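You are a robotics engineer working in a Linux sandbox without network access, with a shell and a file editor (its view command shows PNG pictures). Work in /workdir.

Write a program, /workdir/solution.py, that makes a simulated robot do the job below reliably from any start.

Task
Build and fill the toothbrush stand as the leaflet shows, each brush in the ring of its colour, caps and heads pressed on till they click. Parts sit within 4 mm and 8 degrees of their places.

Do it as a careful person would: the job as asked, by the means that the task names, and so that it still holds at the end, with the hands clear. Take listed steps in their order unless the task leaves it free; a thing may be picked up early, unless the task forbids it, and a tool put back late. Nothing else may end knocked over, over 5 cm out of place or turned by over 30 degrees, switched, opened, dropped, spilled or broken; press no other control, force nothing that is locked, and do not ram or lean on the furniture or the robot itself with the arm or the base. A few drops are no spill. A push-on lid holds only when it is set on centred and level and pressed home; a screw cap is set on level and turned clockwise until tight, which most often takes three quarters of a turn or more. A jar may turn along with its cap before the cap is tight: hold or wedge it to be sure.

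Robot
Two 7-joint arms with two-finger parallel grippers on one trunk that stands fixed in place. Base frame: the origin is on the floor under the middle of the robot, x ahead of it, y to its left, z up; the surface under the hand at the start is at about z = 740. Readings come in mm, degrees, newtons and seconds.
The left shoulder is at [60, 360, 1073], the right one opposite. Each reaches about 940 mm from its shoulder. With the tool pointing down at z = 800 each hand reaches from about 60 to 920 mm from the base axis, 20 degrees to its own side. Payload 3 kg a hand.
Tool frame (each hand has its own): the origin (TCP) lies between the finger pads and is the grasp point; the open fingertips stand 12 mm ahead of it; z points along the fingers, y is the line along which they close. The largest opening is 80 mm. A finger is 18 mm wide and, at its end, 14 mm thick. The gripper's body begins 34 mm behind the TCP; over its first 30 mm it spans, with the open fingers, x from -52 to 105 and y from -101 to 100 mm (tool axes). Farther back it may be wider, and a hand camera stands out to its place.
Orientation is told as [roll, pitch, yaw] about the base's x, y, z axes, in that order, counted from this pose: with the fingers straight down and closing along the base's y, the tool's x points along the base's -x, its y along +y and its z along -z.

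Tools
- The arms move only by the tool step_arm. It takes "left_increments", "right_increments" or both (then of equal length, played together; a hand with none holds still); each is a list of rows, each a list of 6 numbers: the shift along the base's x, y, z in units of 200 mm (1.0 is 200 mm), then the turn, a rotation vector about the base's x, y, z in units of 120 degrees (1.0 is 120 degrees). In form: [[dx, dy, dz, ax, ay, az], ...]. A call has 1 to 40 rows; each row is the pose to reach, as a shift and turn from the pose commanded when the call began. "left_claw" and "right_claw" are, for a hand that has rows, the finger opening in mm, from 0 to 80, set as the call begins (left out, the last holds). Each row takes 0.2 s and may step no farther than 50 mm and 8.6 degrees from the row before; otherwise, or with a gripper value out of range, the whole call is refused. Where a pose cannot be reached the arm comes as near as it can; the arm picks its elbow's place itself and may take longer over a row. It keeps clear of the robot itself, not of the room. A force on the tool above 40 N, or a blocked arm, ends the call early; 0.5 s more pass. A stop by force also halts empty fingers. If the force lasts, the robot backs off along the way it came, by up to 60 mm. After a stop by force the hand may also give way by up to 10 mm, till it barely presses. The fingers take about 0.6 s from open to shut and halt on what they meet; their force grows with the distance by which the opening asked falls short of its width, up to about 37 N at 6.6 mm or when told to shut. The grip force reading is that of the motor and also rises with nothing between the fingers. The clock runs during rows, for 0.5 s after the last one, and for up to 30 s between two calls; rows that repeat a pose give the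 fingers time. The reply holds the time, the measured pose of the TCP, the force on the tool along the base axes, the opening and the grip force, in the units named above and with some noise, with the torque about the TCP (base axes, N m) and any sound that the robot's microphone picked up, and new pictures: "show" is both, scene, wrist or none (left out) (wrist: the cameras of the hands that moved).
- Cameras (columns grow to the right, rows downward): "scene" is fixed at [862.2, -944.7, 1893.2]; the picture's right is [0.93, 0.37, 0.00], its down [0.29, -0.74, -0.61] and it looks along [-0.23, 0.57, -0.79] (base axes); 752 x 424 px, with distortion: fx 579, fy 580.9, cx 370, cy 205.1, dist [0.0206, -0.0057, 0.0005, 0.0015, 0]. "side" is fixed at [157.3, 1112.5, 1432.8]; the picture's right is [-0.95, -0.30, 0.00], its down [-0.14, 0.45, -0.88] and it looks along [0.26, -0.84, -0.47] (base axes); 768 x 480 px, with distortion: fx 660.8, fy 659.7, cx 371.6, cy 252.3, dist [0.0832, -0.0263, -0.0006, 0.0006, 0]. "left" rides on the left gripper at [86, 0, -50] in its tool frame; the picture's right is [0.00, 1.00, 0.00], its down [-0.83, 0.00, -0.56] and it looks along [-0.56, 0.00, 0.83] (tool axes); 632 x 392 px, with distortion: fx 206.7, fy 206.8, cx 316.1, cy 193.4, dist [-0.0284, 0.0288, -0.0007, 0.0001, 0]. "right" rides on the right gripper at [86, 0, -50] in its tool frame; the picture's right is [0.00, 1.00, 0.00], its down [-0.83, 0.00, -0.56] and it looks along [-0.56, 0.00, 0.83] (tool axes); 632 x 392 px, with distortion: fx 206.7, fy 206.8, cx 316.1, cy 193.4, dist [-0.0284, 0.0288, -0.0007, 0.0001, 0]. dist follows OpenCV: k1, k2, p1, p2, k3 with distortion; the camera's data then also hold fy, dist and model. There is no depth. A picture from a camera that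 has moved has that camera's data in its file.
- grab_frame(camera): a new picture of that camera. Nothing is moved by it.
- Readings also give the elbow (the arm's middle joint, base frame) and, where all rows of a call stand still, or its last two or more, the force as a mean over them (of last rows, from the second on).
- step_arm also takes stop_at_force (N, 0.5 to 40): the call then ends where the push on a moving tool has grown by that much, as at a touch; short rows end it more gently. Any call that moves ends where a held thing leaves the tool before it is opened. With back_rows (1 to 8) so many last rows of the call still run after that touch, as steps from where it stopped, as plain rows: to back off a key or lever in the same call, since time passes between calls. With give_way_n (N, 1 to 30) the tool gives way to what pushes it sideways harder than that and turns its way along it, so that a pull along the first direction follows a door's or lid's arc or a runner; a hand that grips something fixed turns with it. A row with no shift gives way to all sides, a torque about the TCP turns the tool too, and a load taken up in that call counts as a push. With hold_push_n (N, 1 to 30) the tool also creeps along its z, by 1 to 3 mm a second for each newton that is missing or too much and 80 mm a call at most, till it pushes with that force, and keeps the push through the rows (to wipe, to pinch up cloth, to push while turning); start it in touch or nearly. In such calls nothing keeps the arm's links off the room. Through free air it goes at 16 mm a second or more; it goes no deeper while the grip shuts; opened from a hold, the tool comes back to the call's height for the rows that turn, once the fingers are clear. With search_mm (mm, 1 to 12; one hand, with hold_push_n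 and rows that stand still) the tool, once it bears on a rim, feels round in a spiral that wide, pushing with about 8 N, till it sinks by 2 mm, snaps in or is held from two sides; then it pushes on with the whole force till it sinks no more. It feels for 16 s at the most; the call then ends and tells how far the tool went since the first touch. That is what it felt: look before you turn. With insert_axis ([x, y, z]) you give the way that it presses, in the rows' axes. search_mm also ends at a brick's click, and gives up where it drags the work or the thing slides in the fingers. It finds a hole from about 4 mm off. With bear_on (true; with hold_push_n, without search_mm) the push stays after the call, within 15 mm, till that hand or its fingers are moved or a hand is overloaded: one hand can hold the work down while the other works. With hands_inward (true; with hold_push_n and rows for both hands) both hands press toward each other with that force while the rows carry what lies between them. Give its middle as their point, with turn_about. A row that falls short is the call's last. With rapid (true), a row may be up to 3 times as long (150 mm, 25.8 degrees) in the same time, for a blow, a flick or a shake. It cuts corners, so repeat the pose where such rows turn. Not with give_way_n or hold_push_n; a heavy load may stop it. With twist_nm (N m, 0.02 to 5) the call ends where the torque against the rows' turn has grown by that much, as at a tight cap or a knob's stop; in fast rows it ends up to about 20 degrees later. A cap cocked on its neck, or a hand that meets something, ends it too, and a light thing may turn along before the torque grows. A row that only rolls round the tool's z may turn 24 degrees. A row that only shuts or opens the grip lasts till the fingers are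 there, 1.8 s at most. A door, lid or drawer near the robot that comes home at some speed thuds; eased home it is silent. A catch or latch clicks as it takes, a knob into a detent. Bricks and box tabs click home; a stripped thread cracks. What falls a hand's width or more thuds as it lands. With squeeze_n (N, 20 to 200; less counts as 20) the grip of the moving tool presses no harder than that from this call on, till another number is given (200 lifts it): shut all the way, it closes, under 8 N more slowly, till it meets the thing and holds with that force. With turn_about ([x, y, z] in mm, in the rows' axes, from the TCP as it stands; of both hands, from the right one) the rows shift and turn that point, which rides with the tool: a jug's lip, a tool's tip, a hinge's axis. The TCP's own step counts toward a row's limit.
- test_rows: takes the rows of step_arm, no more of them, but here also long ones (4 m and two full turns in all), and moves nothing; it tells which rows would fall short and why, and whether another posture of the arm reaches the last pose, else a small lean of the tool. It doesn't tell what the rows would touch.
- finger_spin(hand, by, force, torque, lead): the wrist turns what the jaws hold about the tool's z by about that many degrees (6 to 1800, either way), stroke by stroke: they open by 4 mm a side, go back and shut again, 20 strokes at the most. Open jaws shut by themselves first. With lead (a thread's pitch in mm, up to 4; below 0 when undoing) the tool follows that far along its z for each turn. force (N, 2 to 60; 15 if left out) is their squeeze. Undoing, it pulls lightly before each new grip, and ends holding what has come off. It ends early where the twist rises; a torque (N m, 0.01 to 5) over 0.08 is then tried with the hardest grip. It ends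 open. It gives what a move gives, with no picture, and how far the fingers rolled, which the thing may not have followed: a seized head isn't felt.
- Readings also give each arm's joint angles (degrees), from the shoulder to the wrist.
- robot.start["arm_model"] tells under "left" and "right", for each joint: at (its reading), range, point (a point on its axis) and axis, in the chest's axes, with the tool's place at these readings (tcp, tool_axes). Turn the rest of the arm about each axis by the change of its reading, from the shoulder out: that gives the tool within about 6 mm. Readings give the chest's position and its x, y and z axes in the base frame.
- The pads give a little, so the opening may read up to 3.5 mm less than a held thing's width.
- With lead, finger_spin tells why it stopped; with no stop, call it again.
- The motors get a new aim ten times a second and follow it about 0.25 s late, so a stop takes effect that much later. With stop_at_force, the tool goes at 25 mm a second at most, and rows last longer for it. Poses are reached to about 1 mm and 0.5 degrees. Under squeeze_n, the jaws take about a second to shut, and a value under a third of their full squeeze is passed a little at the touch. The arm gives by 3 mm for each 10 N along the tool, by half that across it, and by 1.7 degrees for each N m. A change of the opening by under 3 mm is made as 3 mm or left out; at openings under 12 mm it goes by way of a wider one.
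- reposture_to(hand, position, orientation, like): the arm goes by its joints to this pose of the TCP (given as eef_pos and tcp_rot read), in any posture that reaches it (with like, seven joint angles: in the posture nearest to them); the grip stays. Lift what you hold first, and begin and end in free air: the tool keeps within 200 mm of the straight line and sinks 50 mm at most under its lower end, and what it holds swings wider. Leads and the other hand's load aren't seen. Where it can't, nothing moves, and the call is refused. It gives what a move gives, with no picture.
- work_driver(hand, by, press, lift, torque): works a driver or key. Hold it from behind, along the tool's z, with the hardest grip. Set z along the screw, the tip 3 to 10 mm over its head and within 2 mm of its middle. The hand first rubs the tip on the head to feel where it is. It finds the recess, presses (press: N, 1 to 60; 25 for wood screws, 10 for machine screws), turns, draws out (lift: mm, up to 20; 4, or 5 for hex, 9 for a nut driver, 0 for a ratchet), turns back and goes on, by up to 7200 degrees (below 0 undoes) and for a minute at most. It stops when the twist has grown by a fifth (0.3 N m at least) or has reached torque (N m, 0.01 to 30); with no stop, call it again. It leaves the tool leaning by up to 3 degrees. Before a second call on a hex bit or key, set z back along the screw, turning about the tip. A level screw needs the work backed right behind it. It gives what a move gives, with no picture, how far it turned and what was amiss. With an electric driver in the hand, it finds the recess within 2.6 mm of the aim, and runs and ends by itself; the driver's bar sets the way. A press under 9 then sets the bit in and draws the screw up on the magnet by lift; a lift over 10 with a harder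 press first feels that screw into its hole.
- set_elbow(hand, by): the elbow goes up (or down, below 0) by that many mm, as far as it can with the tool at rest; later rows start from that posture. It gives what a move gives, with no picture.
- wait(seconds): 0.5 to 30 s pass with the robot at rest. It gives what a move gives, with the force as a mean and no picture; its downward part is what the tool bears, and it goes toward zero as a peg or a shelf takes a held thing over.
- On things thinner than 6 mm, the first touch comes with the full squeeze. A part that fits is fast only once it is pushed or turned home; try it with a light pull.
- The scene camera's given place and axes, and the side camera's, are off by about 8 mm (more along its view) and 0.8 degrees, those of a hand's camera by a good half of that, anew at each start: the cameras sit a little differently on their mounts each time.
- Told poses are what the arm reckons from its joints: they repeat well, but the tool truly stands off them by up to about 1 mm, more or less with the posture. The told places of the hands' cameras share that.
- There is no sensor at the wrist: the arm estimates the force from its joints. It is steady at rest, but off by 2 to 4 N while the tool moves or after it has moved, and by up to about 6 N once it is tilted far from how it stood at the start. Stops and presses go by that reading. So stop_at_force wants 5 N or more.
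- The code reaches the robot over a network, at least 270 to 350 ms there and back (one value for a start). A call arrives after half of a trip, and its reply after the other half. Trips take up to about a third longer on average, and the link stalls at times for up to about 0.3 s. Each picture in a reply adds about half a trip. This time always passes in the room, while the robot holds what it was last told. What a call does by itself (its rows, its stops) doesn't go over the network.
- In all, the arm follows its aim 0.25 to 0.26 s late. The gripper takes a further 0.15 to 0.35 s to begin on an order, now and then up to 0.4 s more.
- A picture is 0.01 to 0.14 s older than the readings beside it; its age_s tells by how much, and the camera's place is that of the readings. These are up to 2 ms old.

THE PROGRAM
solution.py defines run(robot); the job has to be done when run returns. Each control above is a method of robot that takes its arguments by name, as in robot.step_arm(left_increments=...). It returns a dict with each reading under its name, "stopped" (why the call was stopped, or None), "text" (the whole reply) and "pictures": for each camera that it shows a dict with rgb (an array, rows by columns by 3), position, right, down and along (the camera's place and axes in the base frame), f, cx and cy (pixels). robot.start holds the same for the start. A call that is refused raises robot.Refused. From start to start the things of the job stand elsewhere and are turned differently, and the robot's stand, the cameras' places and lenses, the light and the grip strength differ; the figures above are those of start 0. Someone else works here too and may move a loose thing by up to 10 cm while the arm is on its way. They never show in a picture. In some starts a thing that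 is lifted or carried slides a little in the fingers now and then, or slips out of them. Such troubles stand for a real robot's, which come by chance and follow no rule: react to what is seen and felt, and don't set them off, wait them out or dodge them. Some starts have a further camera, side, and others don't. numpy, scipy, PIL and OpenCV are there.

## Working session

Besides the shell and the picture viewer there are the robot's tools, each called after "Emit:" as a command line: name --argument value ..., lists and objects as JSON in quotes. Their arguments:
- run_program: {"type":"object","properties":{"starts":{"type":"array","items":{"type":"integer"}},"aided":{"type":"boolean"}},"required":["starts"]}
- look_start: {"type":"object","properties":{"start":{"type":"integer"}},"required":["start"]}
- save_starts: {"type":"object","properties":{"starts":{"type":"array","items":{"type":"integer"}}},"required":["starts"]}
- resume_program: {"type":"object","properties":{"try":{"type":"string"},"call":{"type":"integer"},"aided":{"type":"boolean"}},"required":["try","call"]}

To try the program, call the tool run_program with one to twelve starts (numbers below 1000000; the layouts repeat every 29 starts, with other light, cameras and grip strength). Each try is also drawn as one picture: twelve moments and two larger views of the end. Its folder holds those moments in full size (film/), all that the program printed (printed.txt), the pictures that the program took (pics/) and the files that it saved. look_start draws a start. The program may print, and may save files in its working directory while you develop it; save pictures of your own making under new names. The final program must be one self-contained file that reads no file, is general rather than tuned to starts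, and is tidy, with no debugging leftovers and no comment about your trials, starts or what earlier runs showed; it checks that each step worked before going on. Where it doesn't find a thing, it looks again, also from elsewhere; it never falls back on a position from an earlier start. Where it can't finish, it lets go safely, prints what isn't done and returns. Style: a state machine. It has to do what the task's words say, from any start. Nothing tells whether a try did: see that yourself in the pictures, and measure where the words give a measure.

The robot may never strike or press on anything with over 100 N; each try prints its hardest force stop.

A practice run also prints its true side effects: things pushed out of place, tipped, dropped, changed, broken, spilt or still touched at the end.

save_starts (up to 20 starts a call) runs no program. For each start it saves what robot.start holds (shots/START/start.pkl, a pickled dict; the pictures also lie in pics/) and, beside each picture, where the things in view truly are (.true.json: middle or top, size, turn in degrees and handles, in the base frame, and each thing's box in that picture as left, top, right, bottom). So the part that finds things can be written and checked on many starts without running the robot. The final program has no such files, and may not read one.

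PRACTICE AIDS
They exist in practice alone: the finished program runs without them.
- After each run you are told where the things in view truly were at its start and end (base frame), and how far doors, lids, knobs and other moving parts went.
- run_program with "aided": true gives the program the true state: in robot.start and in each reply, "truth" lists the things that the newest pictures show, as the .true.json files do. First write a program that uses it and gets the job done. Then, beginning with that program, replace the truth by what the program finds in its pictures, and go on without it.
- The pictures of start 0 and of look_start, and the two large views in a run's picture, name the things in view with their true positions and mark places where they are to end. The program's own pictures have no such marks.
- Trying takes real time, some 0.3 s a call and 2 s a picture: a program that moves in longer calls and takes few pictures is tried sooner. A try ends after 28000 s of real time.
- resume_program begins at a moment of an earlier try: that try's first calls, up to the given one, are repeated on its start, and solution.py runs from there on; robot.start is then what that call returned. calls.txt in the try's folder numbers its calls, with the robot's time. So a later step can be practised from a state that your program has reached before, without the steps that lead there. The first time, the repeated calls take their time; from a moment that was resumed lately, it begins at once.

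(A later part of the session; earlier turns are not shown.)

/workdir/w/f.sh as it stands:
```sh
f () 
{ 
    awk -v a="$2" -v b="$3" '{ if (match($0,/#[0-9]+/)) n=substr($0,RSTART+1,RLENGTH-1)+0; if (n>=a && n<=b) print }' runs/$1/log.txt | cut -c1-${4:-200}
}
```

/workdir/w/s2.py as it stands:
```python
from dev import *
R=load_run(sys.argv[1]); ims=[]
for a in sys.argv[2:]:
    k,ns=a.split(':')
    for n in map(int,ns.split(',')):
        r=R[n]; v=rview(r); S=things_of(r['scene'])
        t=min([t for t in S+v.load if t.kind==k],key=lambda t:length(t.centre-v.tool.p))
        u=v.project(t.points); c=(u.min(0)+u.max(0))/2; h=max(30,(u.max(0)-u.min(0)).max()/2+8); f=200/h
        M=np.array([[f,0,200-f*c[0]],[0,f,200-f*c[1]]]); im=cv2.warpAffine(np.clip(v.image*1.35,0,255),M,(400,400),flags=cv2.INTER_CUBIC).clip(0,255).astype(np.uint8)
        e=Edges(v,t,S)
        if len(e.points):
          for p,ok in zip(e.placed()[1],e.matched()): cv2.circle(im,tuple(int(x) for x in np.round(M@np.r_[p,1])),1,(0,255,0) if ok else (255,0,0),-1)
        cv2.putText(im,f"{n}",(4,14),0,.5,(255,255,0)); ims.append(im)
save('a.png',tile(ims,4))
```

Emit:
run_program --starts '[145,146,147,148,149,150]' --aided true

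```text
start 145: the program ran to its end; ended at 1189 s after 632 calls; force stops 0; side effects: none; picture: runs/019_start145/film.png
truly, at the start (base frame, mm): bamboo base middle [531.0, -144.0, 753.0], turned 178.0 degrees; side board middle [513.0, 161.0, 784.0], turned -60.0 degrees; rinsing cup middle [414.0, 411.0, 775.0], turned 20.0 degrees; side board middle [543.0, 109.0, 784.0], turned -60.0 degrees; rinsing cup middle [471.0, -1.0, 775.0], turned -146.0 degrees; brush shelf middle [695.0, 221.0, 762.0], turned -62.0 degrees; pink brush handle middle [663.0, -426.0, 810.0], turned -72.0 degrees; green brush handle middle [633.0, -331.0, 810.0], turned -72.0 degrees; blue brush handle middle [678.0, -474.0, 810.0], turned -72.0 degrees; orange brush handle middle [648.0, -379.0, 810.0], turned -72.0 degrees; toothpaste dispenser middle [548.0, -594.0, 789.0], turned -152.0 degrees; sand timer middle [337.0, -210.0, 774.0], turned 138.0 degrees; pin cap middle [609.0, 388.0, 747.0], turned 129.0 degrees; pin cap middle [568.0, 267.0, 747.0], turned -47.0 degrees; pink brush head middle [600.0, -394.0, 778.0], turned -72.0 degrees; green brush head middle [630.0, -489.0, 778.0], turned -72.0 degrees
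truly, at the end (base frame, mm): bamboo base middle [531.0, -144.0, 753.0], turned 178.0 degrees; side board middle [408.0, -180.0, 787.0], turned -2.0 degrees; rinsing cup middle [414.0, 411.0, 775.0], turned 20.0 degrees; side board middle [652.0, -188.0, 787.0], turned 178.0 degrees; rinsing cup middle [471.0, -1.0, 775.0], turned -146.0 degrees; brush shelf middle [530.0, -184.0, 811.0], turned 178.0 degrees; pink brush handle middle [608.0, -187.0, 812.0], turned 177.0 degrees; green brush handle middle [556.0, -185.0, 812.0], turned 179.0 degrees; blue brush handle middle [504.0, -183.0, 812.0], turned -179.0 degrees; orange brush handle middle [451.0, -182.0, 812.0], turned 179.0 degrees; toothpaste dispenser middle [548.0, -594.0, 789.0], turned -152.0 degrees; sand timer middle [319.0, -251.0, 752.0], turned 158.0 degrees; pin cap middle [408.0, -180.0, 823.0], turned 126.0 degrees; pin cap middle [652.0, -188.0, 823.0], turned -168.0 degrees; pink brush head middle [608.0, -185.0, 892.0], turned 178.0 degrees; green brush head middle [556.0, -184.0, 892.0], turned 178.0 degrees
DROP #145 green handle; slipped #146 handle ; find #148 handle green handle; plan #162 handle ; plan #187 handle ; find #279 head blue head [ ; find #294 head blue head [ ; scan #301 head ; find #317 head blue head [ ; plan #332 head ; DROP #374 timer; slipped #375 timer ; find #377 timer timer [ 337.; plan #391 timer ; give_up #631 timer ; Not done: timer, dispenser, cup, cup.
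| placed 13 calls 632 cpu 126

start 146: the program ran to its end; ended at 1717 s after 633 calls; force stops 0; side effects: none; picture: runs/019_start146/film.png
truly, at the start (base frame, mm): bamboo base middle [608.0, -175.0, 753.0], turned 180.0 degrees; side board middle [582.0, 115.0, 784.0], turned -82.0 degrees; rinsing cup middle [510.0, 321.0, 775.0], turned -81.0 degrees; side board middle [591.0, 56.0, 784.0], turned -82.0 degrees; rinsing cup middle [394.0, 5.0, 775.0], turned -159.0 degrees; brush shelf middle [690.0, 252.0, 762.0], turned -94.0 degrees; pink brush handle middle [678.0, -477.0, 810.0], turned -117.0 degrees; green brush handle middle [724.0, -388.0, 810.0], turned -117.0 degrees; blue brush handle middle [655.0, -521.0, 810.0], turned -117.0 degrees; orange brush handle middle [701.0, -433.0, 810.0], turned -117.0 degrees; toothpaste dispenser middle [456.0, -512.0, 789.0], turned 113.0 degrees; sand timer middle [545.0, -428.0, 774.0], turned 98.0 degrees; pin cap middle [618.0, -4.0, 747.0], turned 105.0 degrees; pin cap middle [721.0, 48.0, 747.0], turned 156.0 degrees; pink brush head middle [657.0, -409.0, 778.0], turned -117.0 degrees; green brush head middle [611.0, -498.0, 778.0], turned -117.0 degrees
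truly, at the end (base frame, mm): bamboo base middle [608.0, -175.0, 753.0], turned 180.0 degrees; side board middle [487.0, -214.0, 787.0], turned 0.0 degrees; rinsing cup middle [510.0, 321.0, 775.0], turned -81.0 degrees; side board middle [730.0, -215.0, 787.0], turned 180.0 degrees; rinsing cup middle [394.0, 5.0, 775.0], turned -159.0 degrees; brush shelf middle [609.0, -215.0, 811.0], turned 180.0 degrees; pink brush handle middle [687.0, -215.0, 812.0], turned -180.0 degrees; green brush handle middle [634.0, -215.0, 812.0], turned 179.0 degrees; blue brush handle middle [582.0, -215.0, 812.0], turned 179.0 degrees; orange brush handle middle [530.0, -215.0, 812.0], turned 179.0 degrees; toothpaste dispenser middle [611.0, -123.0, 773.0], turned -179.0 degrees; sand timer middle [580.0, -140.0, 782.0], turned -56.0 degrees; pin cap middle [730.0, -215.0, 823.0], turned 105.0 degrees; pin cap middle [487.0, -214.0, 823.0], turned 155.0 degrees; pink brush head middle [687.0, -214.0, 892.0], turned 180.0 degrees; green brush head middle [634.0, -214.0, 892.0], turned 179.0 degrees
DROP #270 timer; slipped #271 timer ; find #273 timer timer [ 553.; plan #288 timer ; plan #313 timer ; DROP #341 dispenser; slipped #342 dispenser ; find #344 dispenser dispenser [ ; find #359 dispenser dispenser [6; scan #373 dispenser ; find #390 dispenser dispenser [6; find #404 dispenser dispenser [6; scan #419 dispenser ; find #438 dispenser dispenser [6; find #455 dispenser dispenser [6; scan #469 dispenser ; find #483 dispenser dispenser [6; find #498 dispenser dispenser [6; scan #513 dispenser ; find #529 dispenser dispenser [6; find #543 dispenser dispenser [6; scan #558 dispenser ; find #572 dispenser dispenser [6; find #586 dispenser dispenser [6; scan #601 dispenser ; find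 #617 dispenser dispenser [6; plan #631 dispenser ; give_up #631 dispenser ; Not done: dispenser, cup, cup.
| placed 14 calls 633 cpu 178

start 147: the program ran to its end; ended at 1466 s after 560 calls; force stops 0; side effects: none; picture: runs/019_start147/film.png
truly, at the start (base frame, mm): bamboo base middle [446.0, -136.0, 753.0], turned -103.0 degrees; side board middle [542.0, 229.0, 784.0], turned -94.0 degrees; rinsing cup middle [791.0, 118.0, 775.0], turned 39.0 degrees; side board middle [538.0, 169.0, 784.0], turned -94.0 degrees; rinsing cup middle [531.0, 352.0, 775.0], turned 38.0 degrees; brush shelf middle [666.0, 204.0, 762.0], turned -89.0 degrees; pink brush handle middle [584.0, -446.0, 810.0], turned -85.0 degrees; green brush handle middle [575.0, -346.0, 810.0], turned -85.0 degrees; blue brush handle middle [589.0, -495.0, 810.0], turned -85.0 degrees; orange brush handle middle [580.0, -396.0, 810.0], turned -85.0 degrees; toothpaste dispenser middle [469.0, -537.0, 789.0], turned 107.0 degrees; sand timer middle [405.0, -389.0, 774.0], turned -19.0 degrees; pin cap middle [682.0, -86.0, 747.0], turned 144.0 degrees; pin cap middle [403.0, 333.0, 747.0], turned 172.0 degrees; pink brush head middle [530.0, -400.0, 778.0], turned -85.0 degrees; green brush head middle [539.0, -500.0, 778.0], turned -85.0 degrees
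truly, at the end (base frame, mm): bamboo base middle [446.0, -136.0, 753.0], turned -103.0 degrees; side board middle [458.0, -264.0, 787.0], turned -103.0 degrees; rinsing cup middle [740.0, 37.0, 775.0], turned 39.0 degrees; side board middle [513.0, -26.0, 787.0], turned -103.0 degrees; rinsing cup middle [531.0, 352.0, 775.0], turned 38.0 degrees; brush shelf middle [486.0, -144.0, 811.0], turned -103.0 degrees; pink brush handle middle [503.0, -68.0, 812.0], turned -101.0 degrees; green brush handle middle [491.0, -118.0, 812.0], turned -103.0 degrees; blue brush handle middle [480.0, -169.0, 812.0], turned -101.0 degrees; orange brush handle middle [468.0, -220.0, 812.0], turned -102.0 degrees; toothpaste dispenser middle [417.0, -101.0, 797.0], turned 110.0 degrees; sand timer middle [405.0, -155.0, 782.0], turned -161.0 degrees; pin cap middle [513.0, -26.0, 823.0], turned 141.0 degrees; pin cap middle [458.0, -264.0, 823.0], turned -171.0 degrees; pink brush head middle [502.0, -68.0, 892.0], turned -102.0 degrees; green brush head middle [490.0, -118.0, 892.0], turned -104.0 degrees
DROP #43 board; slipped #44 board ; find #46 board board [532.9; plan #61 board ; DROP #194 blue handle; slipped #195 handle ; find #197 handle blue handle ; scan #203 handle ; find #220 handle blue handle ; scan #226 handle ; find #242 handle blue handle ; scan #248 handle ; find #265 handle blue handle ; plan #281 handle ; find #423 cup cup [790.  1; plan #435 cup ; find #438 cup cup [739.7  ; plan #452 cup ; find #457 cup cup [740.1  ; plan #471 cup ; find #478 cup cup [739.8  ; plan #492 cup ; find #501 cup cup [739.9  ; plan #515 cup ; find #522 cup cup [740.1  ; plan #536 cup ; find #545 cup cup [740.   ; plan #559 cup ; give_up #559 cup ; Not done: cup, cup.
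| placed 15 calls 560 cpu 156

start 148: the program ran to its end; ended at 1266 s after 480 calls; force stops 0; side effects: none; picture: runs/019_start148/film.png
truly, at the start (base frame, mm): bamboo base middle [495.0, 81.0, 753.0], turned -170.0 degrees; side board middle [426.0, 285.0, 784.0], turned -72.0 degrees; rinsing cup middle [559.0, 350.0, 775.0], turned -122.0 degrees; side board middle [444.0, 228.0, 784.0], turned -72.0 degrees; rinsing cup middle [565.0, 469.0, 775.0], turned -36.0 degrees; brush shelf middle [742.0, 352.0, 762.0], turned -87.0 degrees; pink brush handle middle [658.0, -339.0, 810.0], turned -88.0 degrees; green brush handle middle [654.0, -239.0, 810.0], turned -88.0 degrees; blue brush handle middle [660.0, -389.0, 810.0], turned -88.0 degrees; orange brush handle middle [656.0, -289.0, 810.0], turned -88.0 degrees; toothpaste dispenser middle [506.0, -53.0, 789.0], turned -170.0 degrees; sand timer middle [614.0, -123.0, 774.0], turned -73.0 degrees; pin cap middle [600.0, 267.0, 747.0], turned -140.0 degrees; pin cap middle [447.0, 423.0, 747.0], turned -109.0 degrees; pink brush head middle [606.0, -291.0, 778.0], turned -88.0 degrees; green brush head middle [610.0, -391.0, 778.0], turned -88.0 degrees
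truly, at the end (base frame, mm): bamboo base middle [495.0, 81.0, 753.0], turned -170.0 degrees; side board middle [382.0, 21.0, 787.0], turned -170.0 degrees; rinsing cup middle [394.0, 100.0, 793.0], turned -118.0 degrees; side board middle [622.0, 63.0, 787.0], turned -170.0 degrees; rinsing cup middle [583.0, 133.0, 793.0], turned -35.0 degrees; brush shelf middle [502.0, 42.0, 811.0], turned -170.0 degrees; pink brush handle middle [579.0, 55.0, 812.0], turned -168.0 degrees; green brush handle middle [528.0, 47.0, 812.0], turned -171.0 degrees; blue brush handle middle [476.0, 37.0, 812.0], turned -170.0 degrees; orange brush handle middle [425.0, 29.0, 812.0], turned -170.0 degrees; toothpaste dispenser middle [516.0, 122.0, 797.0], turned -131.0 degrees; sand timer middle [462.0, 112.0, 782.0], turned -74.0 degrees; pin cap middle [622.0, 63.0, 823.0], turned -138.0 degrees; pin cap middle [382.0, 21.0, 823.0], turned -106.0 degrees; pink brush head middle [579.0, 56.0, 892.0], turned -170.0 degrees; green brush head middle [528.0, 48.0, 892.0], turned -170.0 degrees
DROP #111 cap; slipped #112 cap ; find #114 cap cap [436.8 3; plan #128 cap ; DROP #155 pink handle; slipped #156 handle ; find #158 handle pink handle ; plan #170 handle ; plan #195 handle ; DROP #358 dispenser; slipped #359 dispenser ; find #361 dispenser dispenser [5; find #376 dispenser dispenser [ ; plan #392 dispenser ; plan #417 dispenser ; shift #444 cup; The stand is built and filled.
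| placed 17 calls 480 cpu 142

start 149: the program ran to its end; ended at 1750 s after 662 calls; force stops 0; side effects: tb paste on the floor; picture: runs/019_start149/film.png
truly, at the start (base frame, mm): bamboo base middle [556.0, -119.0, 753.0], turned -176.0 degrees; side board middle [527.0, 211.0, 784.0], turned -114.0 degrees; rinsing cup middle [491.0, 61.0, 775.0], turned 73.0 degrees; side board middle [502.0, 156.0, 784.0], turned -114.0 degrees; rinsing cup middle [524.0, 373.0, 775.0], turned -44.0 degrees; brush shelf middle [628.0, 178.0, 762.0], turned -88.0 degrees; pink brush handle middle [605.0, -371.0, 810.0], turned -100.0 degrees; green brush handle middle [622.0, -272.0, 810.0], turned -100.0 degrees; blue brush handle middle [597.0, -420.0, 810.0], turned -100.0 degrees; orange brush handle middle [614.0, -321.0, 810.0], turned -100.0 degrees; toothpaste dispenser middle [366.0, -152.0, 789.0], turned 56.0 degrees; sand timer middle [682.0, -404.0, 774.0], turned 4.0 degrees; pin cap middle [387.0, 137.0, 747.0], turned -67.0 degrees; pin cap middle [407.0, 273.0, 747.0], turned -173.0 degrees; pink brush head middle [564.0, -313.0, 778.0], turned -100.0 degrees; green brush head middle [547.0, -411.0, 778.0], turned -100.0 degrees
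truly, at the end (base frame, mm): bamboo base middle [556.0, -119.0, 753.0], turned -176.0 degrees; side board middle [437.0, -168.0, 787.0], turned -177.0 degrees; rinsing cup middle [491.0, 61.0, 775.0], turned 73.0 degrees; side board middle [681.0, -150.0, 787.0], turned -176.0 degrees; rinsing cup middle [524.0, 373.0, 775.0], turned -44.0 degrees; brush shelf middle [559.0, -158.0, 811.0], turned -176.0 degrees; pink brush handle middle [637.0, -153.0, 812.0], turned -176.0 degrees; green brush handle middle [585.0, -157.0, 812.0], turned -176.0 degrees; blue brush handle middle [533.0, -161.0, 812.0], turned -176.0 degrees; orange brush handle middle [481.0, -164.0, 812.0], turned -175.0 degrees; toothpaste dispenser middle [-756.0, -1161.0, 16.0], turned 60.0 degrees; sand timer middle [526.0, -85.0, 782.0], turned 8.0 degrees; pin cap middle [681.0, -150.0, 823.0], turned -63.0 degrees; pin cap middle [437.0, -168.0, 823.0], turned -169.0 degrees; pink brush head middle [637.0, -152.0, 892.0], turned -175.0 degrees; green brush head middle [585.0, -155.0, 892.0], turned -177.0 degrees
DROP #42 board; slipped #43 board ; find #45 board board [595.1; plan #60 board ; DROP #102 shelf; slipped #103 shelf ; find #105 shelf shelf [614.4; plan #118 shelf ; missed #132 shelf height 9.6 e; shift #134 shelf; missed #140 shelf height 10.5 ; DROP #354 dispenser; slipped #355 dispenser ; find #357 dispenser dispenser [ ; scan #364 dispenser ; find #380 dispenser dispenser [ ; scan #387 dispenser ; find #405 dispenser dispenser [ ; scan #411 dispenser ; find #427 dispenser dispenser [ ; scan #433 dispenser ; find #449 dispenser dispenser [ ; scan #455 dispenser ; find #472 dispenser dispenser [ ; scan #479 dispenser ; find #497 dispenser dispenser [ ; scan #503 dispenser ;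 find #519 dispenser dispenser [ ; scan #525 dispenser ; find #542 dispenser dispenser [ ; scan #548 dispenser ; find #565 dispenser dispenser [ ; scan #572 dispenser ; find #590 dispenser dispenser [ ; scan #596 dispenser ; find #614 dispenser dispenser [ ; scan #621 dispenser ; find #639 dispenser dispenser [ ; scan #645 dispenser ; find #661 dispenser dispenser [ ; give_up #661 dispenser ; Not done: dispenser, cup, cup.
| placed 14 calls 662 cpu 162

start 150: the program ran to its end; ended at 726 s after 256 calls; force stops 0; side effects: none; picture: runs/019_start150/film.png
truly, at the start (base frame, mm): bamboo base middle [649.0, 53.0, 753.0], turned 45.0 degrees; side board middle [496.0, 327.0, 784.0], turned -106.0 degrees; rinsing cup middle [442.0, -12.0, 775.0], turned -119.0 degrees; side board middle [479.0, 269.0, 784.0], turned -106.0 degrees; rinsing cup middle [476.0, 447.0, 775.0], turned 35.0 degrees; brush shelf middle [689.0, 385.0, 762.0], turned -98.0 degrees; pink brush handle middle [731.0, -297.0, 810.0], turned -91.0 degrees; green brush handle middle [732.0, -197.0, 810.0], turned -91.0 degrees; blue brush handle middle [731.0, -347.0, 810.0], turned -91.0 degrees; orange brush handle middle [732.0, -247.0, 810.0], turned -91.0 degrees; toothpaste dispenser middle [591.0, -266.0, 789.0], turned -107.0 degrees; sand timer middle [559.0, -322.0, 774.0], turned -25.0 degrees; pin cap middle [762.0, 295.0, 747.0], turned -10.0 degrees; pin cap middle [594.0, 437.0, 747.0], turned 116.0 degrees; pink brush head middle [681.0, -246.0, 778.0], turned -91.0 degrees; green brush head middle [680.0, -346.0, 778.0], turned -91.0 degrees
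truly, at the end (base frame, mm): bamboo base middle [649.0, 53.0, 753.0], turned 45.0 degrees; side board middle [707.0, 168.0, 787.0], turned -135.0 degrees; rinsing cup middle [442.0, -12.0, 775.0], turned -119.0 degrees; side board middle [535.0, -5.0, 787.0], turned -135.0 degrees; rinsing cup middle [476.0, 447.0, 775.0], turned 35.0 degrees; brush shelf middle [621.0, 81.0, 811.0], turned 45.0 degrees; pink brush handle middle [731.0, -297.0, 810.0], turned -91.0 degrees; green brush handle middle [732.0, -197.0, 810.0], turned -91.0 degrees; blue brush handle middle [731.0, -347.0, 810.0], turned -91.0 degrees; orange brush handle middle [732.0, -247.0, 810.0], turned -91.0 degrees; toothpaste dispenser middle [591.0, -266.0, 789.0], turned -107.0 degrees; sand timer middle [559.0, -322.0, 774.0], turned -25.0 degrees; pin cap middle [567.0, 22.0, 758.0], turned 43.0 degrees; pin cap middle [535.0, -5.0, 823.0], turned 111.0 degrees; pink brush head middle [681.0, -246.0, 778.0], turned -91.0 degrees; green brush head middle [680.0, -346.0, 778.0], turned -91.0 degrees
DROP #96 cap; slipped #97 cap ; find #99 cap cap [565.8  ; find #113 cap cap [366.6 2; scan #130 cap ; find #143 cap cap [359.6 6; find #157 cap cap [586.  4; plan #173 cap ; find #191 cap cap [593.2 4; find #205 cap cap [367.4 6; scan #222 cap ; find #238 cap cap [462.  4; plan #254 cap ; plan #255 cap ; give_up #255 cap ; Not done: cap, pink handle, green handle, blue handle, orange handle, pink head, green head, blue head, orange head, timer, dispenser, cup, cup.
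| placed 4 calls 256 cpu 124
```

```bash
cd /workdir; . w/f.sh; f 019_start147 419 457 190 | grep -v "search\|  #4[23][0-9] .*LOOK.*xx" | head -70
```

```text
   #419 t1118 r n4 [ 418.6 -100.4  910. ] h-13/0 e[ 0.3  0.4 -0.1] 0.0 F[-0.3, -0.1, -3.1] w50.8 q3:30    LOOK
  fit base v2 d(tool)[0.06, 0.06, 0.01] r[0. 0. 0.] -> [ 446.8 -135.9  740. ] y-102.8 l0.1 q0.95/588 c0.86
  fit shelf v2 d(tool)[0.06, -0.09, -0.03] r[-0. -0. -0.] -> [ 486.5 -144.4  806. ] y-103.0 l0.1 q0.89/398 c0.86
  fit dispenser v2 d(tool)[0.8, 1.22, 0.21] r[-1.3  0.   0. ] -> [417.4 -99.2 747.8] y-2.8 l1.2 q0.75/319 c0.96
== next_step #419 ('dispenser', 'white', -28) 
== plan #419 ('cup', 'white', -96) 
   #420 t1125 r n19 [ 539.6 -740.8 1060.6] h-30/0 e[-0.4 -0.8  0.6] 0.1 F[-0.7, -0.3, 0.0] w50.8 q3:-13    
== approach #421 ('cup', 'white', -96) cup left cost 2.3 spin 70 end [433.  -34.3 758. ] tilt 7>7
   #422 t1131 l n19 [789.4 117.6 884.7] h-58/7 e[-0.7 -0.3 -0.7] 0.3 F[-0.6, -1.7, 0.9] w66.8 q3:11    LOOK
  fit cup v1 d(tool)[0.88, 0.49, -0.08] r[-0.  0.  0.] -> [790.  118.9 740. ] y-28.2 l0.0 q0.50/125 c0.94
   #423 t1132 l n3 [790.1 118.7 834. ] h-59/7 e[ 0.1 -0.2  0.6] 0.5 F[-0.4, -0.8, -0.8] w66.8 q3:11    LOOK
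  fit cup v2 d(tool)[0.03, 0.02, 0.03] r[-0.  0.  0.] -> [790. 119. 740.] y-28.2 l0.0 q0.28/250 c0.45
== next_step #423 ('cup', 'white', -96) 
== find #423 ('cup', 'white', -96) cup [790.  118.9 740. ] y-28.2 l0.0
   #425 t1138 l n19 [ 804.3  119.  1009.4] h-180/20 e[ 0.4  0.1 -0. ] 0.3 F[-1.3, -0.8, -0.2] w79.8 q3:26    LOOK
   #427 t1144 l n24 [720.6 144.8 997.6] h-20/5 e[ 0.2  0.5 -0.3] 0.4 F[2.2, 0.7, -0.5] w79.8 q3:4    LOOK
   #429 t1148 l n14 [721.6   0.7 966.5] h60/12 e[-0.4 -0.5  0. ] 0.2 F[-1.9, -1.9, 0.4] w79.8 q3:-11    LOOK
  locate cup 0.75 [737.6  36.4 741. ] y-2.2 l1.6
== examine #429 ('cup', 'white', -96) cup [737.6  36.4 741. ] y-2.2 l1.6
   #431 t1152 l n8 [741.6  51.9 894.3] h80/20 e[0.4 0.1 0.4] 0.2 F[-1.2, -2.2, 0.8] w79.8 q3:0    LOOK
   #433 t1157 l n15 [688.2  36.7 883.4] h-0/12 e[-0.8 -0.1 -0.6] 0.3 F[0.2, -0.3, -0.2] w79.8 q3:1    LOOK
   #435 t1163 l n22 [727.9  27.1 893.8] h-140/20 e[ 1.   0.1 -0.1] 0.3 F[-0.1, 0.7, -0.3] w79.8 q3:19    LOOK
  locate cup 0.55 [741.3  36.  740.1] y-1.7 l1.9
  orient cup [741.9  36.8 740. ] y-1.6 l0.0 centre [741.9  36.8 775. ] axis [0.0, -0.0, 1.0] b0.23
== next_step #435 ('cup', 'white', -96) 
== plan #435 ('cup', 'white', -96) 
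== approach #436 ('cup', 'white', -96) cup left cost 1.7 spin 100 end [433.  -34.3 758. ] tilt 0>0
   #437 t1172 l n17 [741.4  37.5 884.6] h-52/0 e[-0.5  0.7  0.2] 0.2 F[-1.1, -1.7, 1.8] w66.8 q3:13    LOOK
  fit cup v1 d(tool)[1.78, -1.41, 0.01] r[-0. -0.  0.] -> [739.7  37.3 740. ] y-1.6 l0.0 q0.53/125 c0.95
   #438 t1173 l n3 [739.9  36.5 832.4] h-52/0 e[ 0.2 -0.8  0. ] 0.3 F[0.7, -0.8, -2.1] w66.8 q3:12    LOOK
  fit cup v2 d(tool)[-0.1, -0.04, -0.04] r[-0. -0. -0.] -> [739.7  37.2 740. ] y-1.6 l0.0 q0.40/250 c0.94
== next_step #438 ('cup', 'white', -96) 
== find #438 ('cup', 'white', -96) cup [739.7  37.3 740. ] y-1.6 l0.0
   #440 t1179 l n20 [ 752.7   42.  1010.1] h-160/20 e[ 0.  -0.   0.6] 0.2 F[0.6, -1.1, -0.1] w79.8 q3:24    LOOK
   #442 t1184 l n16 [702.7 102.1 997.7] h-60/5 e[ 0.1  0.7 -0.2] 0.4 F[-1.3, -1.1, 0.3] w79.8 q3:16    LOOK
   #444 t1188 l n14 [669.9  12.1 997.8] h20/5 e[-0.2  0.1 -0.1] 0.2 F[-0.5, -1.2, 0.4] w79.8 q3:7    LOOK
  locate cup 0.74 [737.8  35.3 741.7] y-0.9 l2.0
== examine #444 ('cup', 'white', -96) cup [737.8  35.3 741.7] y-0.9 l2.0
   #446 t1192 l n6 [691.8  18.8 884.7] h20/12 e[-0.2 -0.5 -0. ] 0.3 F[-0.8, -1.4, 0.8] w79.8 q3:-1    LOOK
   #448 t1196 l n14 [713.9  79.5 885.1] h-60/12 e[0.1 0.3 0.4] 0.4 F[0.3, -1.8, -0.9] w79.8 q3:25    LOOK
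   #450 t1201 l n15 [727.1  25.8 893.8] h-140/20 e[ 0.2 -0.7 -0.7] 0.2 F[1.3, -1.7, -1.6] w79.8 q3:24    LOOK
   #452 t1205 l n14 [750.9  26.6 894.6] h140/5 e[0.2 0.5 0.1] 0.1 F[-1.7, -2.0, -0.3] w79.8 q3:45    LOOK
  locate cup 0.59 [741.8  38.1 739.8] y0.7 l2.2
  orient cup [741.6  38.7 740. ] y0.8 l0.0 centre [741.6  38.7 775. ] axis [0.0, 0.0, 1.0] b0.33
== next_step #452 ('cup', 'white', -96) 
== plan #452 ('cup', 'white', -96) 
== approach #454 ('cup', 'white', -96) cup left cost 1.7 spin 100 end [433.  -34.3 758. ] tilt 0>0
   #455 t1217 l n23 [741.9  38.3 924. ] h-57/0 e[-0.2  0.1 -0.4] 0.3 F[0.0, -0.9, 2.4] w66.8 q3:-2    
   #456 t1218 l n4 [741.4  38.8 884.6] h-50/0 e[-0.2  0.1  0.2] 0.5 F[-0.8, 0.4, -0.1] w66.8 q3:-5    LOOK
  fit cup v1 d(tool)[-0.18, -2.25, 0.0] r[-0.  0.  0.] -> [740.1  37.1 740. ] y0.8 l0.0 q0.47/125 c0.94
   #457 t1220 l n3 [740.5  37.  832.7] h-49/0 e[ 0.4 -0.1  0.3] 0.3 F[-0.7, -0.3, 1.4] w66.8 q3:-4    LOOK
  fit cup v2 d(tool)[-0.1, 0.14, -0.03] r[-0. -0.  0.] -> [740.2  37.2 740. ] y0.8 l0.0 q0.37/250 c0.94
== next_step #457 ('cup', 'white', -96) 
== find #457 ('cup', 'white', -96) cup [740.1  37.1 740. ] y0.8 l0.0
```

```bash
cd /workdir; . w/f.sh; f 019_start145 274 302 170 | grep -v "search" | head -50; f 019_start145 390 397 260 | grep -v search;  f 019_start145 391 640 260 | grep -o "right hand would.*\|left hand would.*" | sed 's/[0-9.]\+/N/g' | sort | uniq -c
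```

```text
   #274 t756 r n2 [ 556.2 -184.7  897.4] h138/7 e[-0.8 -0.6  0.2] 0.1 F[-0.5, -0.2, 0.8] w31.8 q3:52    
== verify #274 ('head', 'green', -26.0) 
   #275 t758 r n5 [ 557.1 -185.   945.5] h138/7 e[ 0.9 -0.3 -0.5] 0.1 F[-0.2, 0.3, -0.1] w31.8 q3:58    LOOK
   #276 t760 r n4 [ 555.7 -184.4  990.1] h138/7 e[-0.5  0.3  0.1] 0.4 F[-0.5, 0.6, 1.4] w31.8 q3:62    LOOK
  fit base v2 d(tool)[0.06, -0.18, 0.34] r[0. 0. 0.] -> [ 530.8 -146.   740.3] y178.2 l0.0 q0.97/709 c0.84
  fit shelf v2 d(tool)[0.21, 0.02, -0.14] r[ 0. -0. -0.] -> [ 529.6 -184.9  805.6] y178.3 l0.1 q0.84/407 c0.97
  fit green handle v2 d(tool)[-0.01, 0.39, -0.04] r[0.3 0.  0. ] -> [ 555.5 -186.3  748.5] y177.8 l0.1 q0.72/250 c0.93
== next_step #276 ('head', 'green', -26.0) 
== plan #276 ('head', 'blue', 26.0) 
== approach #278 ('head', 'blue', 26.0) blue head right cost 2.7 spin 0 end [ 504.1 -184.6  860. ] tilt 7>7
   #279 t766 r n13 [ 585.2 -346.8  885.1] h68/7 e[-0.1 -0.5 -0.2] 0.3 F[0.0, 0.5, 0.1] w31.8 q3:44    LOOK
  fit blue head v1 d(tool)[-0.86, -0.11, 0.1] r[-0. -0. -0.] -> [ 585.7 -345.6  746. ] y-72.4 l0.0 q0.18/201 c0.22
== next_step #279 ('head', 'blue', 26.0) 
== find #279 ('head', 'blue', 26.0) blue head [ 585.3 -346.4  746. ] y-72.4 l0.0
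   #282 t771 r n7 [ 574.  -359.9 1028.3] h60/20 e[-0.4 -0.3  0.1] 0.2 F[0.2, 1.3, -0.5] w80.0 q3:28    LOOK
   #284 t775 r n14 [ 512.3 -322.4 1016. ] h-20/5 e[ 0.5 -0.1 -0.6] 0.4 F[-1.0, 1.3, 0.9] w80.0 q3:26    LOOK
   #286 t779 r n14 [ 583.5 -333.3 1029.1] h-100/20 e[-0.2  0.7  0.9] 0.3 F[-0.7, 1.2, -0.7] w80.0 q3:24    LOOK
  locate blue head 0.27 [ 590.3 -349.6  755.3] y-13.8 l0.7
== examine #286 ('head', 'blue', 26.0) blue head [ 590.3 -349.6  755.3] y-13.8 l0.7
   #288 t784 r n7 [ 585.6 -337.6  920. ] h-80/5 e[-0.3  0.5 -0.8] 0.2 F[-0.7, 0.3, 1.2] w80.0 q3:23    LOOK
   #290 t790 r n19 [ 551.1 -386.   911.7] h40/12 e[ 0.4 -0.5  0.7] 0.1 F[0.5, 1.6, -0.6] w80.0 q3:31    LOOK
   #292 t794 r n15 [ 580.8 -340.5  920.6] h120/20 e[-0.3 -0.1 -0.3] 0.1 F[-0.9, 1.3, 1.4] w80.0 q3:35    LOOK
   #294 t799 r n15 [ 635.4 -337.1  911. ] h-160/12 e[ 0.2 -0.4 -0. ] 0.4 F[-0.3, 0.6, 1.2] w80.0 q3:48    LOOK
  locate blue head 0.16 [ 590.3 -349.5  752.4] y-14.6 l2.5
== find #294 ('head', 'blue', 26.0) blue head [ 590.3 -349.6  755.3] y-13.8 l0.7
   #297 t805 r n8 [ 602.  -354.5 1037.1] h-180/20 e[-0.5 -0.9 -0.4] 0.5 F[-1.2, 1.2, 1.2] w80.0 q3:31    LOOK
   #299 t809 r n14 [ 602.2 -425.8 1026. ] h100/5 e[0.7 0.8 0.1] 0.4 F[-0.3, 0.3, 0.5] w80.0 q3:32    LOOK
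   #301 t813 r n14 [ 575.6 -358.2 1037.9] h20/20 e[-0.1  0.2  0.4] 0.4 F[-0.8, 0.1, 0.6] w80.0 q3:36    LOOK
  locate blue head 0.10 [ 566.7 -349.5  764.9] y-0.6 l87.0
== scan #301 ('head', 'blue', 26.0) 
   #302 t816 l n1 [ 539.4  740.  1090.2] h30/0 e[-0.7  0.6  0.2] 0.2 F[-0.4, 3.0, -1.2] w80.0 q3:-54    
   #390 t1049 r n22 [ 334.4 -257.9  870.1] h-25/17 e[ 0.1  1.  -0.6] 0.3 F[0.4, 0.5, 1.8] w80.0 q3:28    
   #391 t1051 r n5 [ 332.1 -257.8  872. ] h-40/20 e[ 0.  -0.8  0.6] 0.4 F[-1.4, 0.9, 0.9] w80.0 q3:29    LOOK
  locate timer 0.88 [ 331.5 -220.3  752.8] y-112.4 l90.2
  orient timer [ 331.5 -220.3  751.7] y-112.3 l89.9 centre [ 320.5 -247.1  751.8] axis [-0.38, -0.92, 0.0] b0.86
== next_step #391 ('timer', 'white', 28) 
== plan #391 ('timer', 'white', 28) 
   cannot follow right [389.2 106.  803.1] 98 right hand would fall short: row 2, 3, 4, 5, 6 (row 2: joint 4 at its end (1 is at the shoulder); short by 22.0 mm and 55.0 degrees; another posture of the arm reaches the last pose)
   cannot follow right [395.7  97.7 805.5] 158 right hand would fall short: row 2, 3, 4, 5, 6 (row 2: joint 4 at its end (1 is at the shoulder); short by 17.0 mm and 26.0 degrees; another posture of the arm reaches the last pose)
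   cannot follow right [386.3 104.8 803.1] 128 right hand would fall short: row 2, 3, 4, 5, 6, 7 (row 2: joint 4 at its end (1 is at the shoulder); short by 22.0 mm and 55.0 degrees; another posture of the arm reaches the last pose)
   cannot follow right [359.2  16.  803.1] 98 right hand would fall short: row 2, 3, 4, 5, 6 (row 2: joint 4 at its end (1 is at the shoulder); short by 22.0 mm and 55.0 degrees; another posture of the arm reaches the last pose)
   cannot follow right [384.4 102.3 803.1] 158 right hand would fall short: row 2, 3, 4, 5, 6, 7 (row 2: joint 4 at its end (1 is at the shoulder); short by 22.0 mm and 55.0 degrees; another posture of the arm reaches the last pose)
   cannot follow right [356.3  14.8 803.1] 128 right hand would fall short: row 2, 3, 4, 5, 6, 7 (row 2: joint 4 at its end (1 is at the shoulder); short by 22.0 mm and 55.0 degrees; another posture of the arm reaches the last pose)
   cannot follow right [395.6  97.7 806.1] 158 right hand would fall short: row 2, 3, 4, 5, 6 (row 2: joint 4 at its end (1 is at the shoulder); short by 17.0 mm and 26.0 degrees; another posture of the arm reaches the last pose)
   cannot follow right [389.2 106.1 803.6] 98 right hand would fall short: row 2, 3, 4, 5, 6 (row 2: joint 4 at its end (1 is at the shoulder); short by 24.0 mm and 59.0 degrees; another posture of the arm reaches the last pose)
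   cannot follow right [392.3 105.7 805.5] -112 right hand would fall short: row 2, 3, 4, 5, 6, 7, 8 (row 2: joint 4 at its end (1 is at the shoulder); short by 17.0 mm and 26.0 degrees; another posture of the arm reaches the last pose)
   cannot follow right [354.4  12.3 803.1] 158 right hand would fall short: row 2, 3, 4, 5, 6, 7 (row 2: joint 4 at its end (1 is at the shoulder); short by 22.0 mm and 55.0 degrees; another posture of the arm reaches the last pose)
   cannot follow right [386.3 104.9 803.6] 128 right hand would fall short: row 2, 3, 4, 5, 6 (row 2: joint 4 at its end (1 is at the shoulder); short by 24.0 mm and 59.0 degrees; another posture of the arm reaches the last pose)
   cannot follow right [392.4 105.7 805. ] -112 right hand would fall short: row 2, 3, 4, 5, 6, 7, 8 (row 2: joint 4 at its end (1 is at the shoulder); short by 16.0 mm and 25.0 degrees; another posture of the arm reaches the last pose)
   cannot follow right [395.7  97.6 805. ] 158 right hand would fall short: row 2, 3, 4, 5, 6 (row 2: joint 4 at its end (1 is at the shoulder); short by 16.0 mm and 25.0 degrees; another posture of the arm reaches the last pose)
   cannot follow right [359.2  16.1 803.6] 98 right hand would fall short: row 2, 3, 4, 5, 6 (row 2: joint 4 at its end (1 is at the shoulder); short by 24.0 mm and 59.0 degrees; another posture of the arm reaches the last pose)
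   cannot follow right [384.3 102.3 803.6] 158 right hand would fall short: row 2, 3, 4, 5, 6, 7 (row 2: joint 4 at its end (1 is at the shoulder); short by 24.0 mm and 59.0 degrees; another posture of the arm reaches the last pose)
   cannot follow right [384.4 252.3 803.1] 158 right hand would fall short: row 2, 3, 4, 5, 6, 9 (row 2: joint 4 at its end (1 is at the shoulder); short by 22.0 mm and 55.0 degrees; another posture of the arm reaches the last pose)
   cannot follow right [356.3  14.9 803.6] 128 right hand would fall short: row 2, 3, 4, 5, 6, 7 (row 2: joint 4 at its end (1 is at the shoulder); short by 24.0 mm and 59.0 degrees; another posture of the arm reaches the last pose)
   cannot follow right [329.2 -74.  803.1] 98 right hand would fall short: row 2, 3, 4, 5, 6, 7 (row 2: joint 4 at its end (1 is at the shoulder); short by 22.0 mm and 55.0 degrees; another posture of the arm reaches the last pose)
   cannot follow right [394.8 103.7 806.1] -142 right hand would fall short: row 2, 3, 4, 5, 6 (row 2: joint 4 at its end (1 is at the shoulder); short by 17.0 mm and 26.0 degrees; another posture of the arm reaches the last pose)
   cannot follow right [392.3 105.6 806.1] -112 right hand would fall short: row 2, 3, 4, 5, 6, 7, 8 (row 2: joint 4 at its end (1 is at the shoulder); short by 17.0 mm and 26.0 degrees; another posture of the arm reaches the last pose)
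      3 left hand would fall short: row N, N, N, N (row N: the arm would meet the other arm; short by N mm and N degrees; another posture of the arm reaches the last pose)
     26 left hand would fall short: row N, N, N, N, N (row N: the arm would meet the other arm; short by N mm and N degrees; another posture of the arm reaches the last pose)
    108 right hand would fall short: row N, N, N, N, N (row N: joint N at its end (N is at the shoulder); short by N mm and N degrees; another posture of the arm reaches the last pose)
     50 right hand would fall short: row N, N, N, N, N, N (row N: joint N at its end (N is at the shoulder); short by N mm and N degrees; another posture of the arm reaches the last pose)
     13 right hand would fall short: row N, N, N, N, N, N, N (row N: joint N at its end (N is at the shoulder); short by N mm and N degrees; another posture of the arm reaches the last pose)
```

```bash
cd /workdir/w; python3 s2.py 019_start147 cup:431,433,437,438; cp a.png b.png; python3 s2.py 019_start145 head:279,288,290,292; python3 -c "
import cv2,numpy as np
cv2.imwrite('a.png',np.vstack([cv2.imread('b.png'),cv2.imread('a.png')]))"; cd ..; . w/f.sh; f 019_start145 316 345 170 | grep -v "search" | head -40; f 019_start145 140 190 170 | grep "DROP\|orient\|approach"
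```

```text
   #316 t852 r n7 [ 379.2  -60.3 1089.7] h-50/20 e[-0.8 -0.3 -0.3] 0.4 F[-0.7, 1.2, 1.2] w80.0 q3:38    LOOK
   #317 t857 r n16 [ 540.7 -738.2 1060.3] h-30/0 e[0.7 1.8 0.3] 0.3 F[-0.9, 0.7, 0.7] w80.0 q3:-2    
  locate blue head 0.80 [ 585.1 -347.1  753. ] y-19.1 l18.9
== find #317 ('head', 'blue', 26.0) blue head [ 585.1 -347.1  753. ] y-19.1 l18.9
   #319 t864 r n12 [ 587.6 -348.8 1032.4] h-40/20 e[-0.1 -1.5 -0.2] 0.1 F[-0.7, -0.4, 0.2] w80.0 q3:12    LOOK
   #321 t868 r n14 [ 541.6 -403.  1021.4] h40/5 e[0.  0.8 0.4] 0.2 F[-0.3, 0.5, 1.2] w80.0 q3:10    LOOK
   #323 t873 r n14 [ 605.3 -368.4 1032.2] h120/20 e[ 0.1 -0.2 -0.4] 0.3 F[-0.4, 0.9, 0.3] w80.0 q3:13    LOOK
  locate blue head 0.58 [ 584.5 -347.8  753.1] y-19.2 l19.8
== examine #323 ('head', 'blue', 26.0) blue head [ 584.5 -347.8  753.1] y-19.2 l19.8
   #325 t877 r n6 [ 606.5 -369.9  916.4] h120/5 e[-0.1 -0.2  0.4] 0.4 F[-0.4, 0.4, 0.8] w80.0 q3:18    LOOK
   #327 t881 r n14 [ 560.9 -388.3  906. ] h40/12 e[ 0.2 -0.4 -0.2] 0.2 F[1.2, 1.3, 0.0] w80.0 q3:15    LOOK
   #329 t885 r n15 [ 610.7 -365.6  916.1] h-40/20 e[0.4 0.2 0.1] 0.1 F[-0.6, 0.7, 0.3] w80.0 q3:6    LOOK
   #331 t891 r n22 [ 634.  -347.5  909.2] h125/2 e[-0.4 -0.1 -0.1] 0.2 F[0.6, 0.4, 2.1] w80.0 q3:26    
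   #332 t895 r n13 [ 645.4 -338.9  906.5] h-160/12 e[0.2 0.2 0.3] 0.1 F[-0.1, 1.0, 0.9] w80.0 q3:37    LOOK
  locate blue head 0.53 [ 583.8 -346.9  752.9] y-20.5 l21.4
  orient blue head [ 583.9 -346.2  752.8] y-72.6 l22.1 centre [ 596.6 -354.7  798.2] axis [0.34, -0.15, 0.93] b0.70
== next_step #332 ('head', 'blue', 26.0) 
== plan #332 ('head', 'blue', 26.0) 
== approach #334 ('head', 'blue', 26.0) blue head right cost 2.9 spin 0 end [ 504.1 -184.6  860. ] tilt 22>0
   #335 t902 r n10 [ 596.1 -351.3  890.9] h148/22 e[-0.3  0.3 -0.2] 0.1 F[0.5, 0.6, 1.3] w31.8 q3:23    LOOK
  fit blue head v1 d(tool)[-0.17, 0.31, 0.53] r[ 0.1 -0.1 -0.7] -> [ 583.4 -346.3  752.4] y-72.0 l22.2 q0.71/169 c0.38
   #336 t904 r n3 [ 596.2 -352.2  838.5] h149/22 e[ 0.3 -0.4 -0.1] 0.4 F[-0.7, 2.0, 0.9] w31.8 q3:22    LOOK
  fit blue head v2 d(tool)[0.1, 0.21, -1.11] r[-0.1 -0.1 -1. ] -> [ 583.7 -346.7  753.4] y-70.9 l22.3 q0.72/347 c0.30
== grasp #336 ('head', 'blue', 26.0) 
   #337 t906 r n1 [ 596.5 -352.1  835.1] h150/22 e[0.1 0.1 0.6] 0.4 F[-0.9, 2.7, 0.5] w31.8 q3:22    
   #338 t909 r n14 [ 596.7 -352.1  786.7] h149/22 e[ 0.3  0.1 -0.4] 0.3 F[-1.2, 2.0, 1.6] w31.8 q3:20 {'stop_at_force': 10}   
   #339 t910 r n1 [ 596.5 -352.2  786.6] h149/22 e[-0.2 -0.1 -0.1] 0.0 F[-1.2, 1.5, 1.6] w31.8 q3:20    LOOK
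  fit blue head v1 d(tool)[-0.25, -0.38, 1.04] r[ 0.4  2.  -0.7] -> [ 583.4 -346.1  752.5] y-70.3 l20.2 q0.60/167 c0.01
  fit blue head v3 d(tool)[0.25, 0.19, -0.77] r[-0.3 -1.7 -0.5] -> [ 583.7 -346.5  753.1] y-69.8 l22.0 q0.68/516 c0.17
   #340 t912 r n2 [ 596.5 -352.2  786.6] h149/22 e[0. 0. 0.] 0.0 F[-1.2, 1.7, 1.7] w9.5 q3:20    LOOK
  fit blue head v1 d(tool)[-0.02, -0.06, -0.0] r[ 0.2 -0.  -0.3] -> [ 583.8 -346.4  753.1] y-69.6 l21.9 q0.43/119 c0.11
== carry #340 ('head', 'blue', 26.0) 
   #341 t917 r n20 [ 503.6 -184.8  952.2] h37/0 e[-0.1  0.1 -0.1] 0.3 F[-0.5, 0.9, 1.0] w9.5 q3:24    LOOK
== align #341 ('head', 'blue', 26.0) 
  fit base v1 d(tool)[-0.65, 1.0, -0.09] r[ 0.  -0.   0.1] -> [ 530.7 -144.8  740.1] y178.1 l0.0 q0.96/347 c0.95
  fit shelf v1 d(tool)[-0.13, -0.62, -0.16] r[-0. -0.  0.] -> [ 529.9 -184.2  806.3] y178.1 l0.0 q0.70/222 c0.97
  fit blue handle v1 d(tool)[-0.04, 0.05, -0.02] r[0.1 0.  0. ] -> [ 504.  -183.3  748.1] y179.3 l0.1 q0.78/185 c1.00
   #342 t919 r n2 [ 502.9 -183.4  936.3] h36/1 e[-0.6 -0.  -0.1] 0.4 F[0.1, 0.7, 2.4] w9.5 q3:24    LOOK
  fit base v2 d(tool)[0.13, -0.0, -0.13] r[ 0. -0.  0.] -> [ 530.6 -144.9  740.2] y178.1 l0.0 q0.97/683 c0.96
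  fit shelf v2 d(tool)[-0.1, 0.02, 0.14] r[-0.  0. -0.] -> [ 529.9 -184.2  806.2] y178.1 l0.0 q0.68/443 c0.97
   DROP green handle [ 576.6 -224.5  837.6]
  orient green handle [ 540.  -225.9  752.9] y-153.9 l90.1 centre [ 487.  -283.4  753.6] axis [-0.66, -0.75, -0.0] b0.85
== approach #163 ('handle', 'green', -26.0) green handle right cost 8.9 spin None end [390. 100. 740.] tilt 45>45
  orient green handle [390.3 101.6 740. ] y146.5 l0.0 centre [391.4 103.3 818.1] axis [0.0, 0.0, 1.0] b0.84
== approach #188 ('handle', 'green', -26.0) green handle left cost 1.1 spin 0 end [ 555.6 -184.7  748. ] tilt 0>0
```

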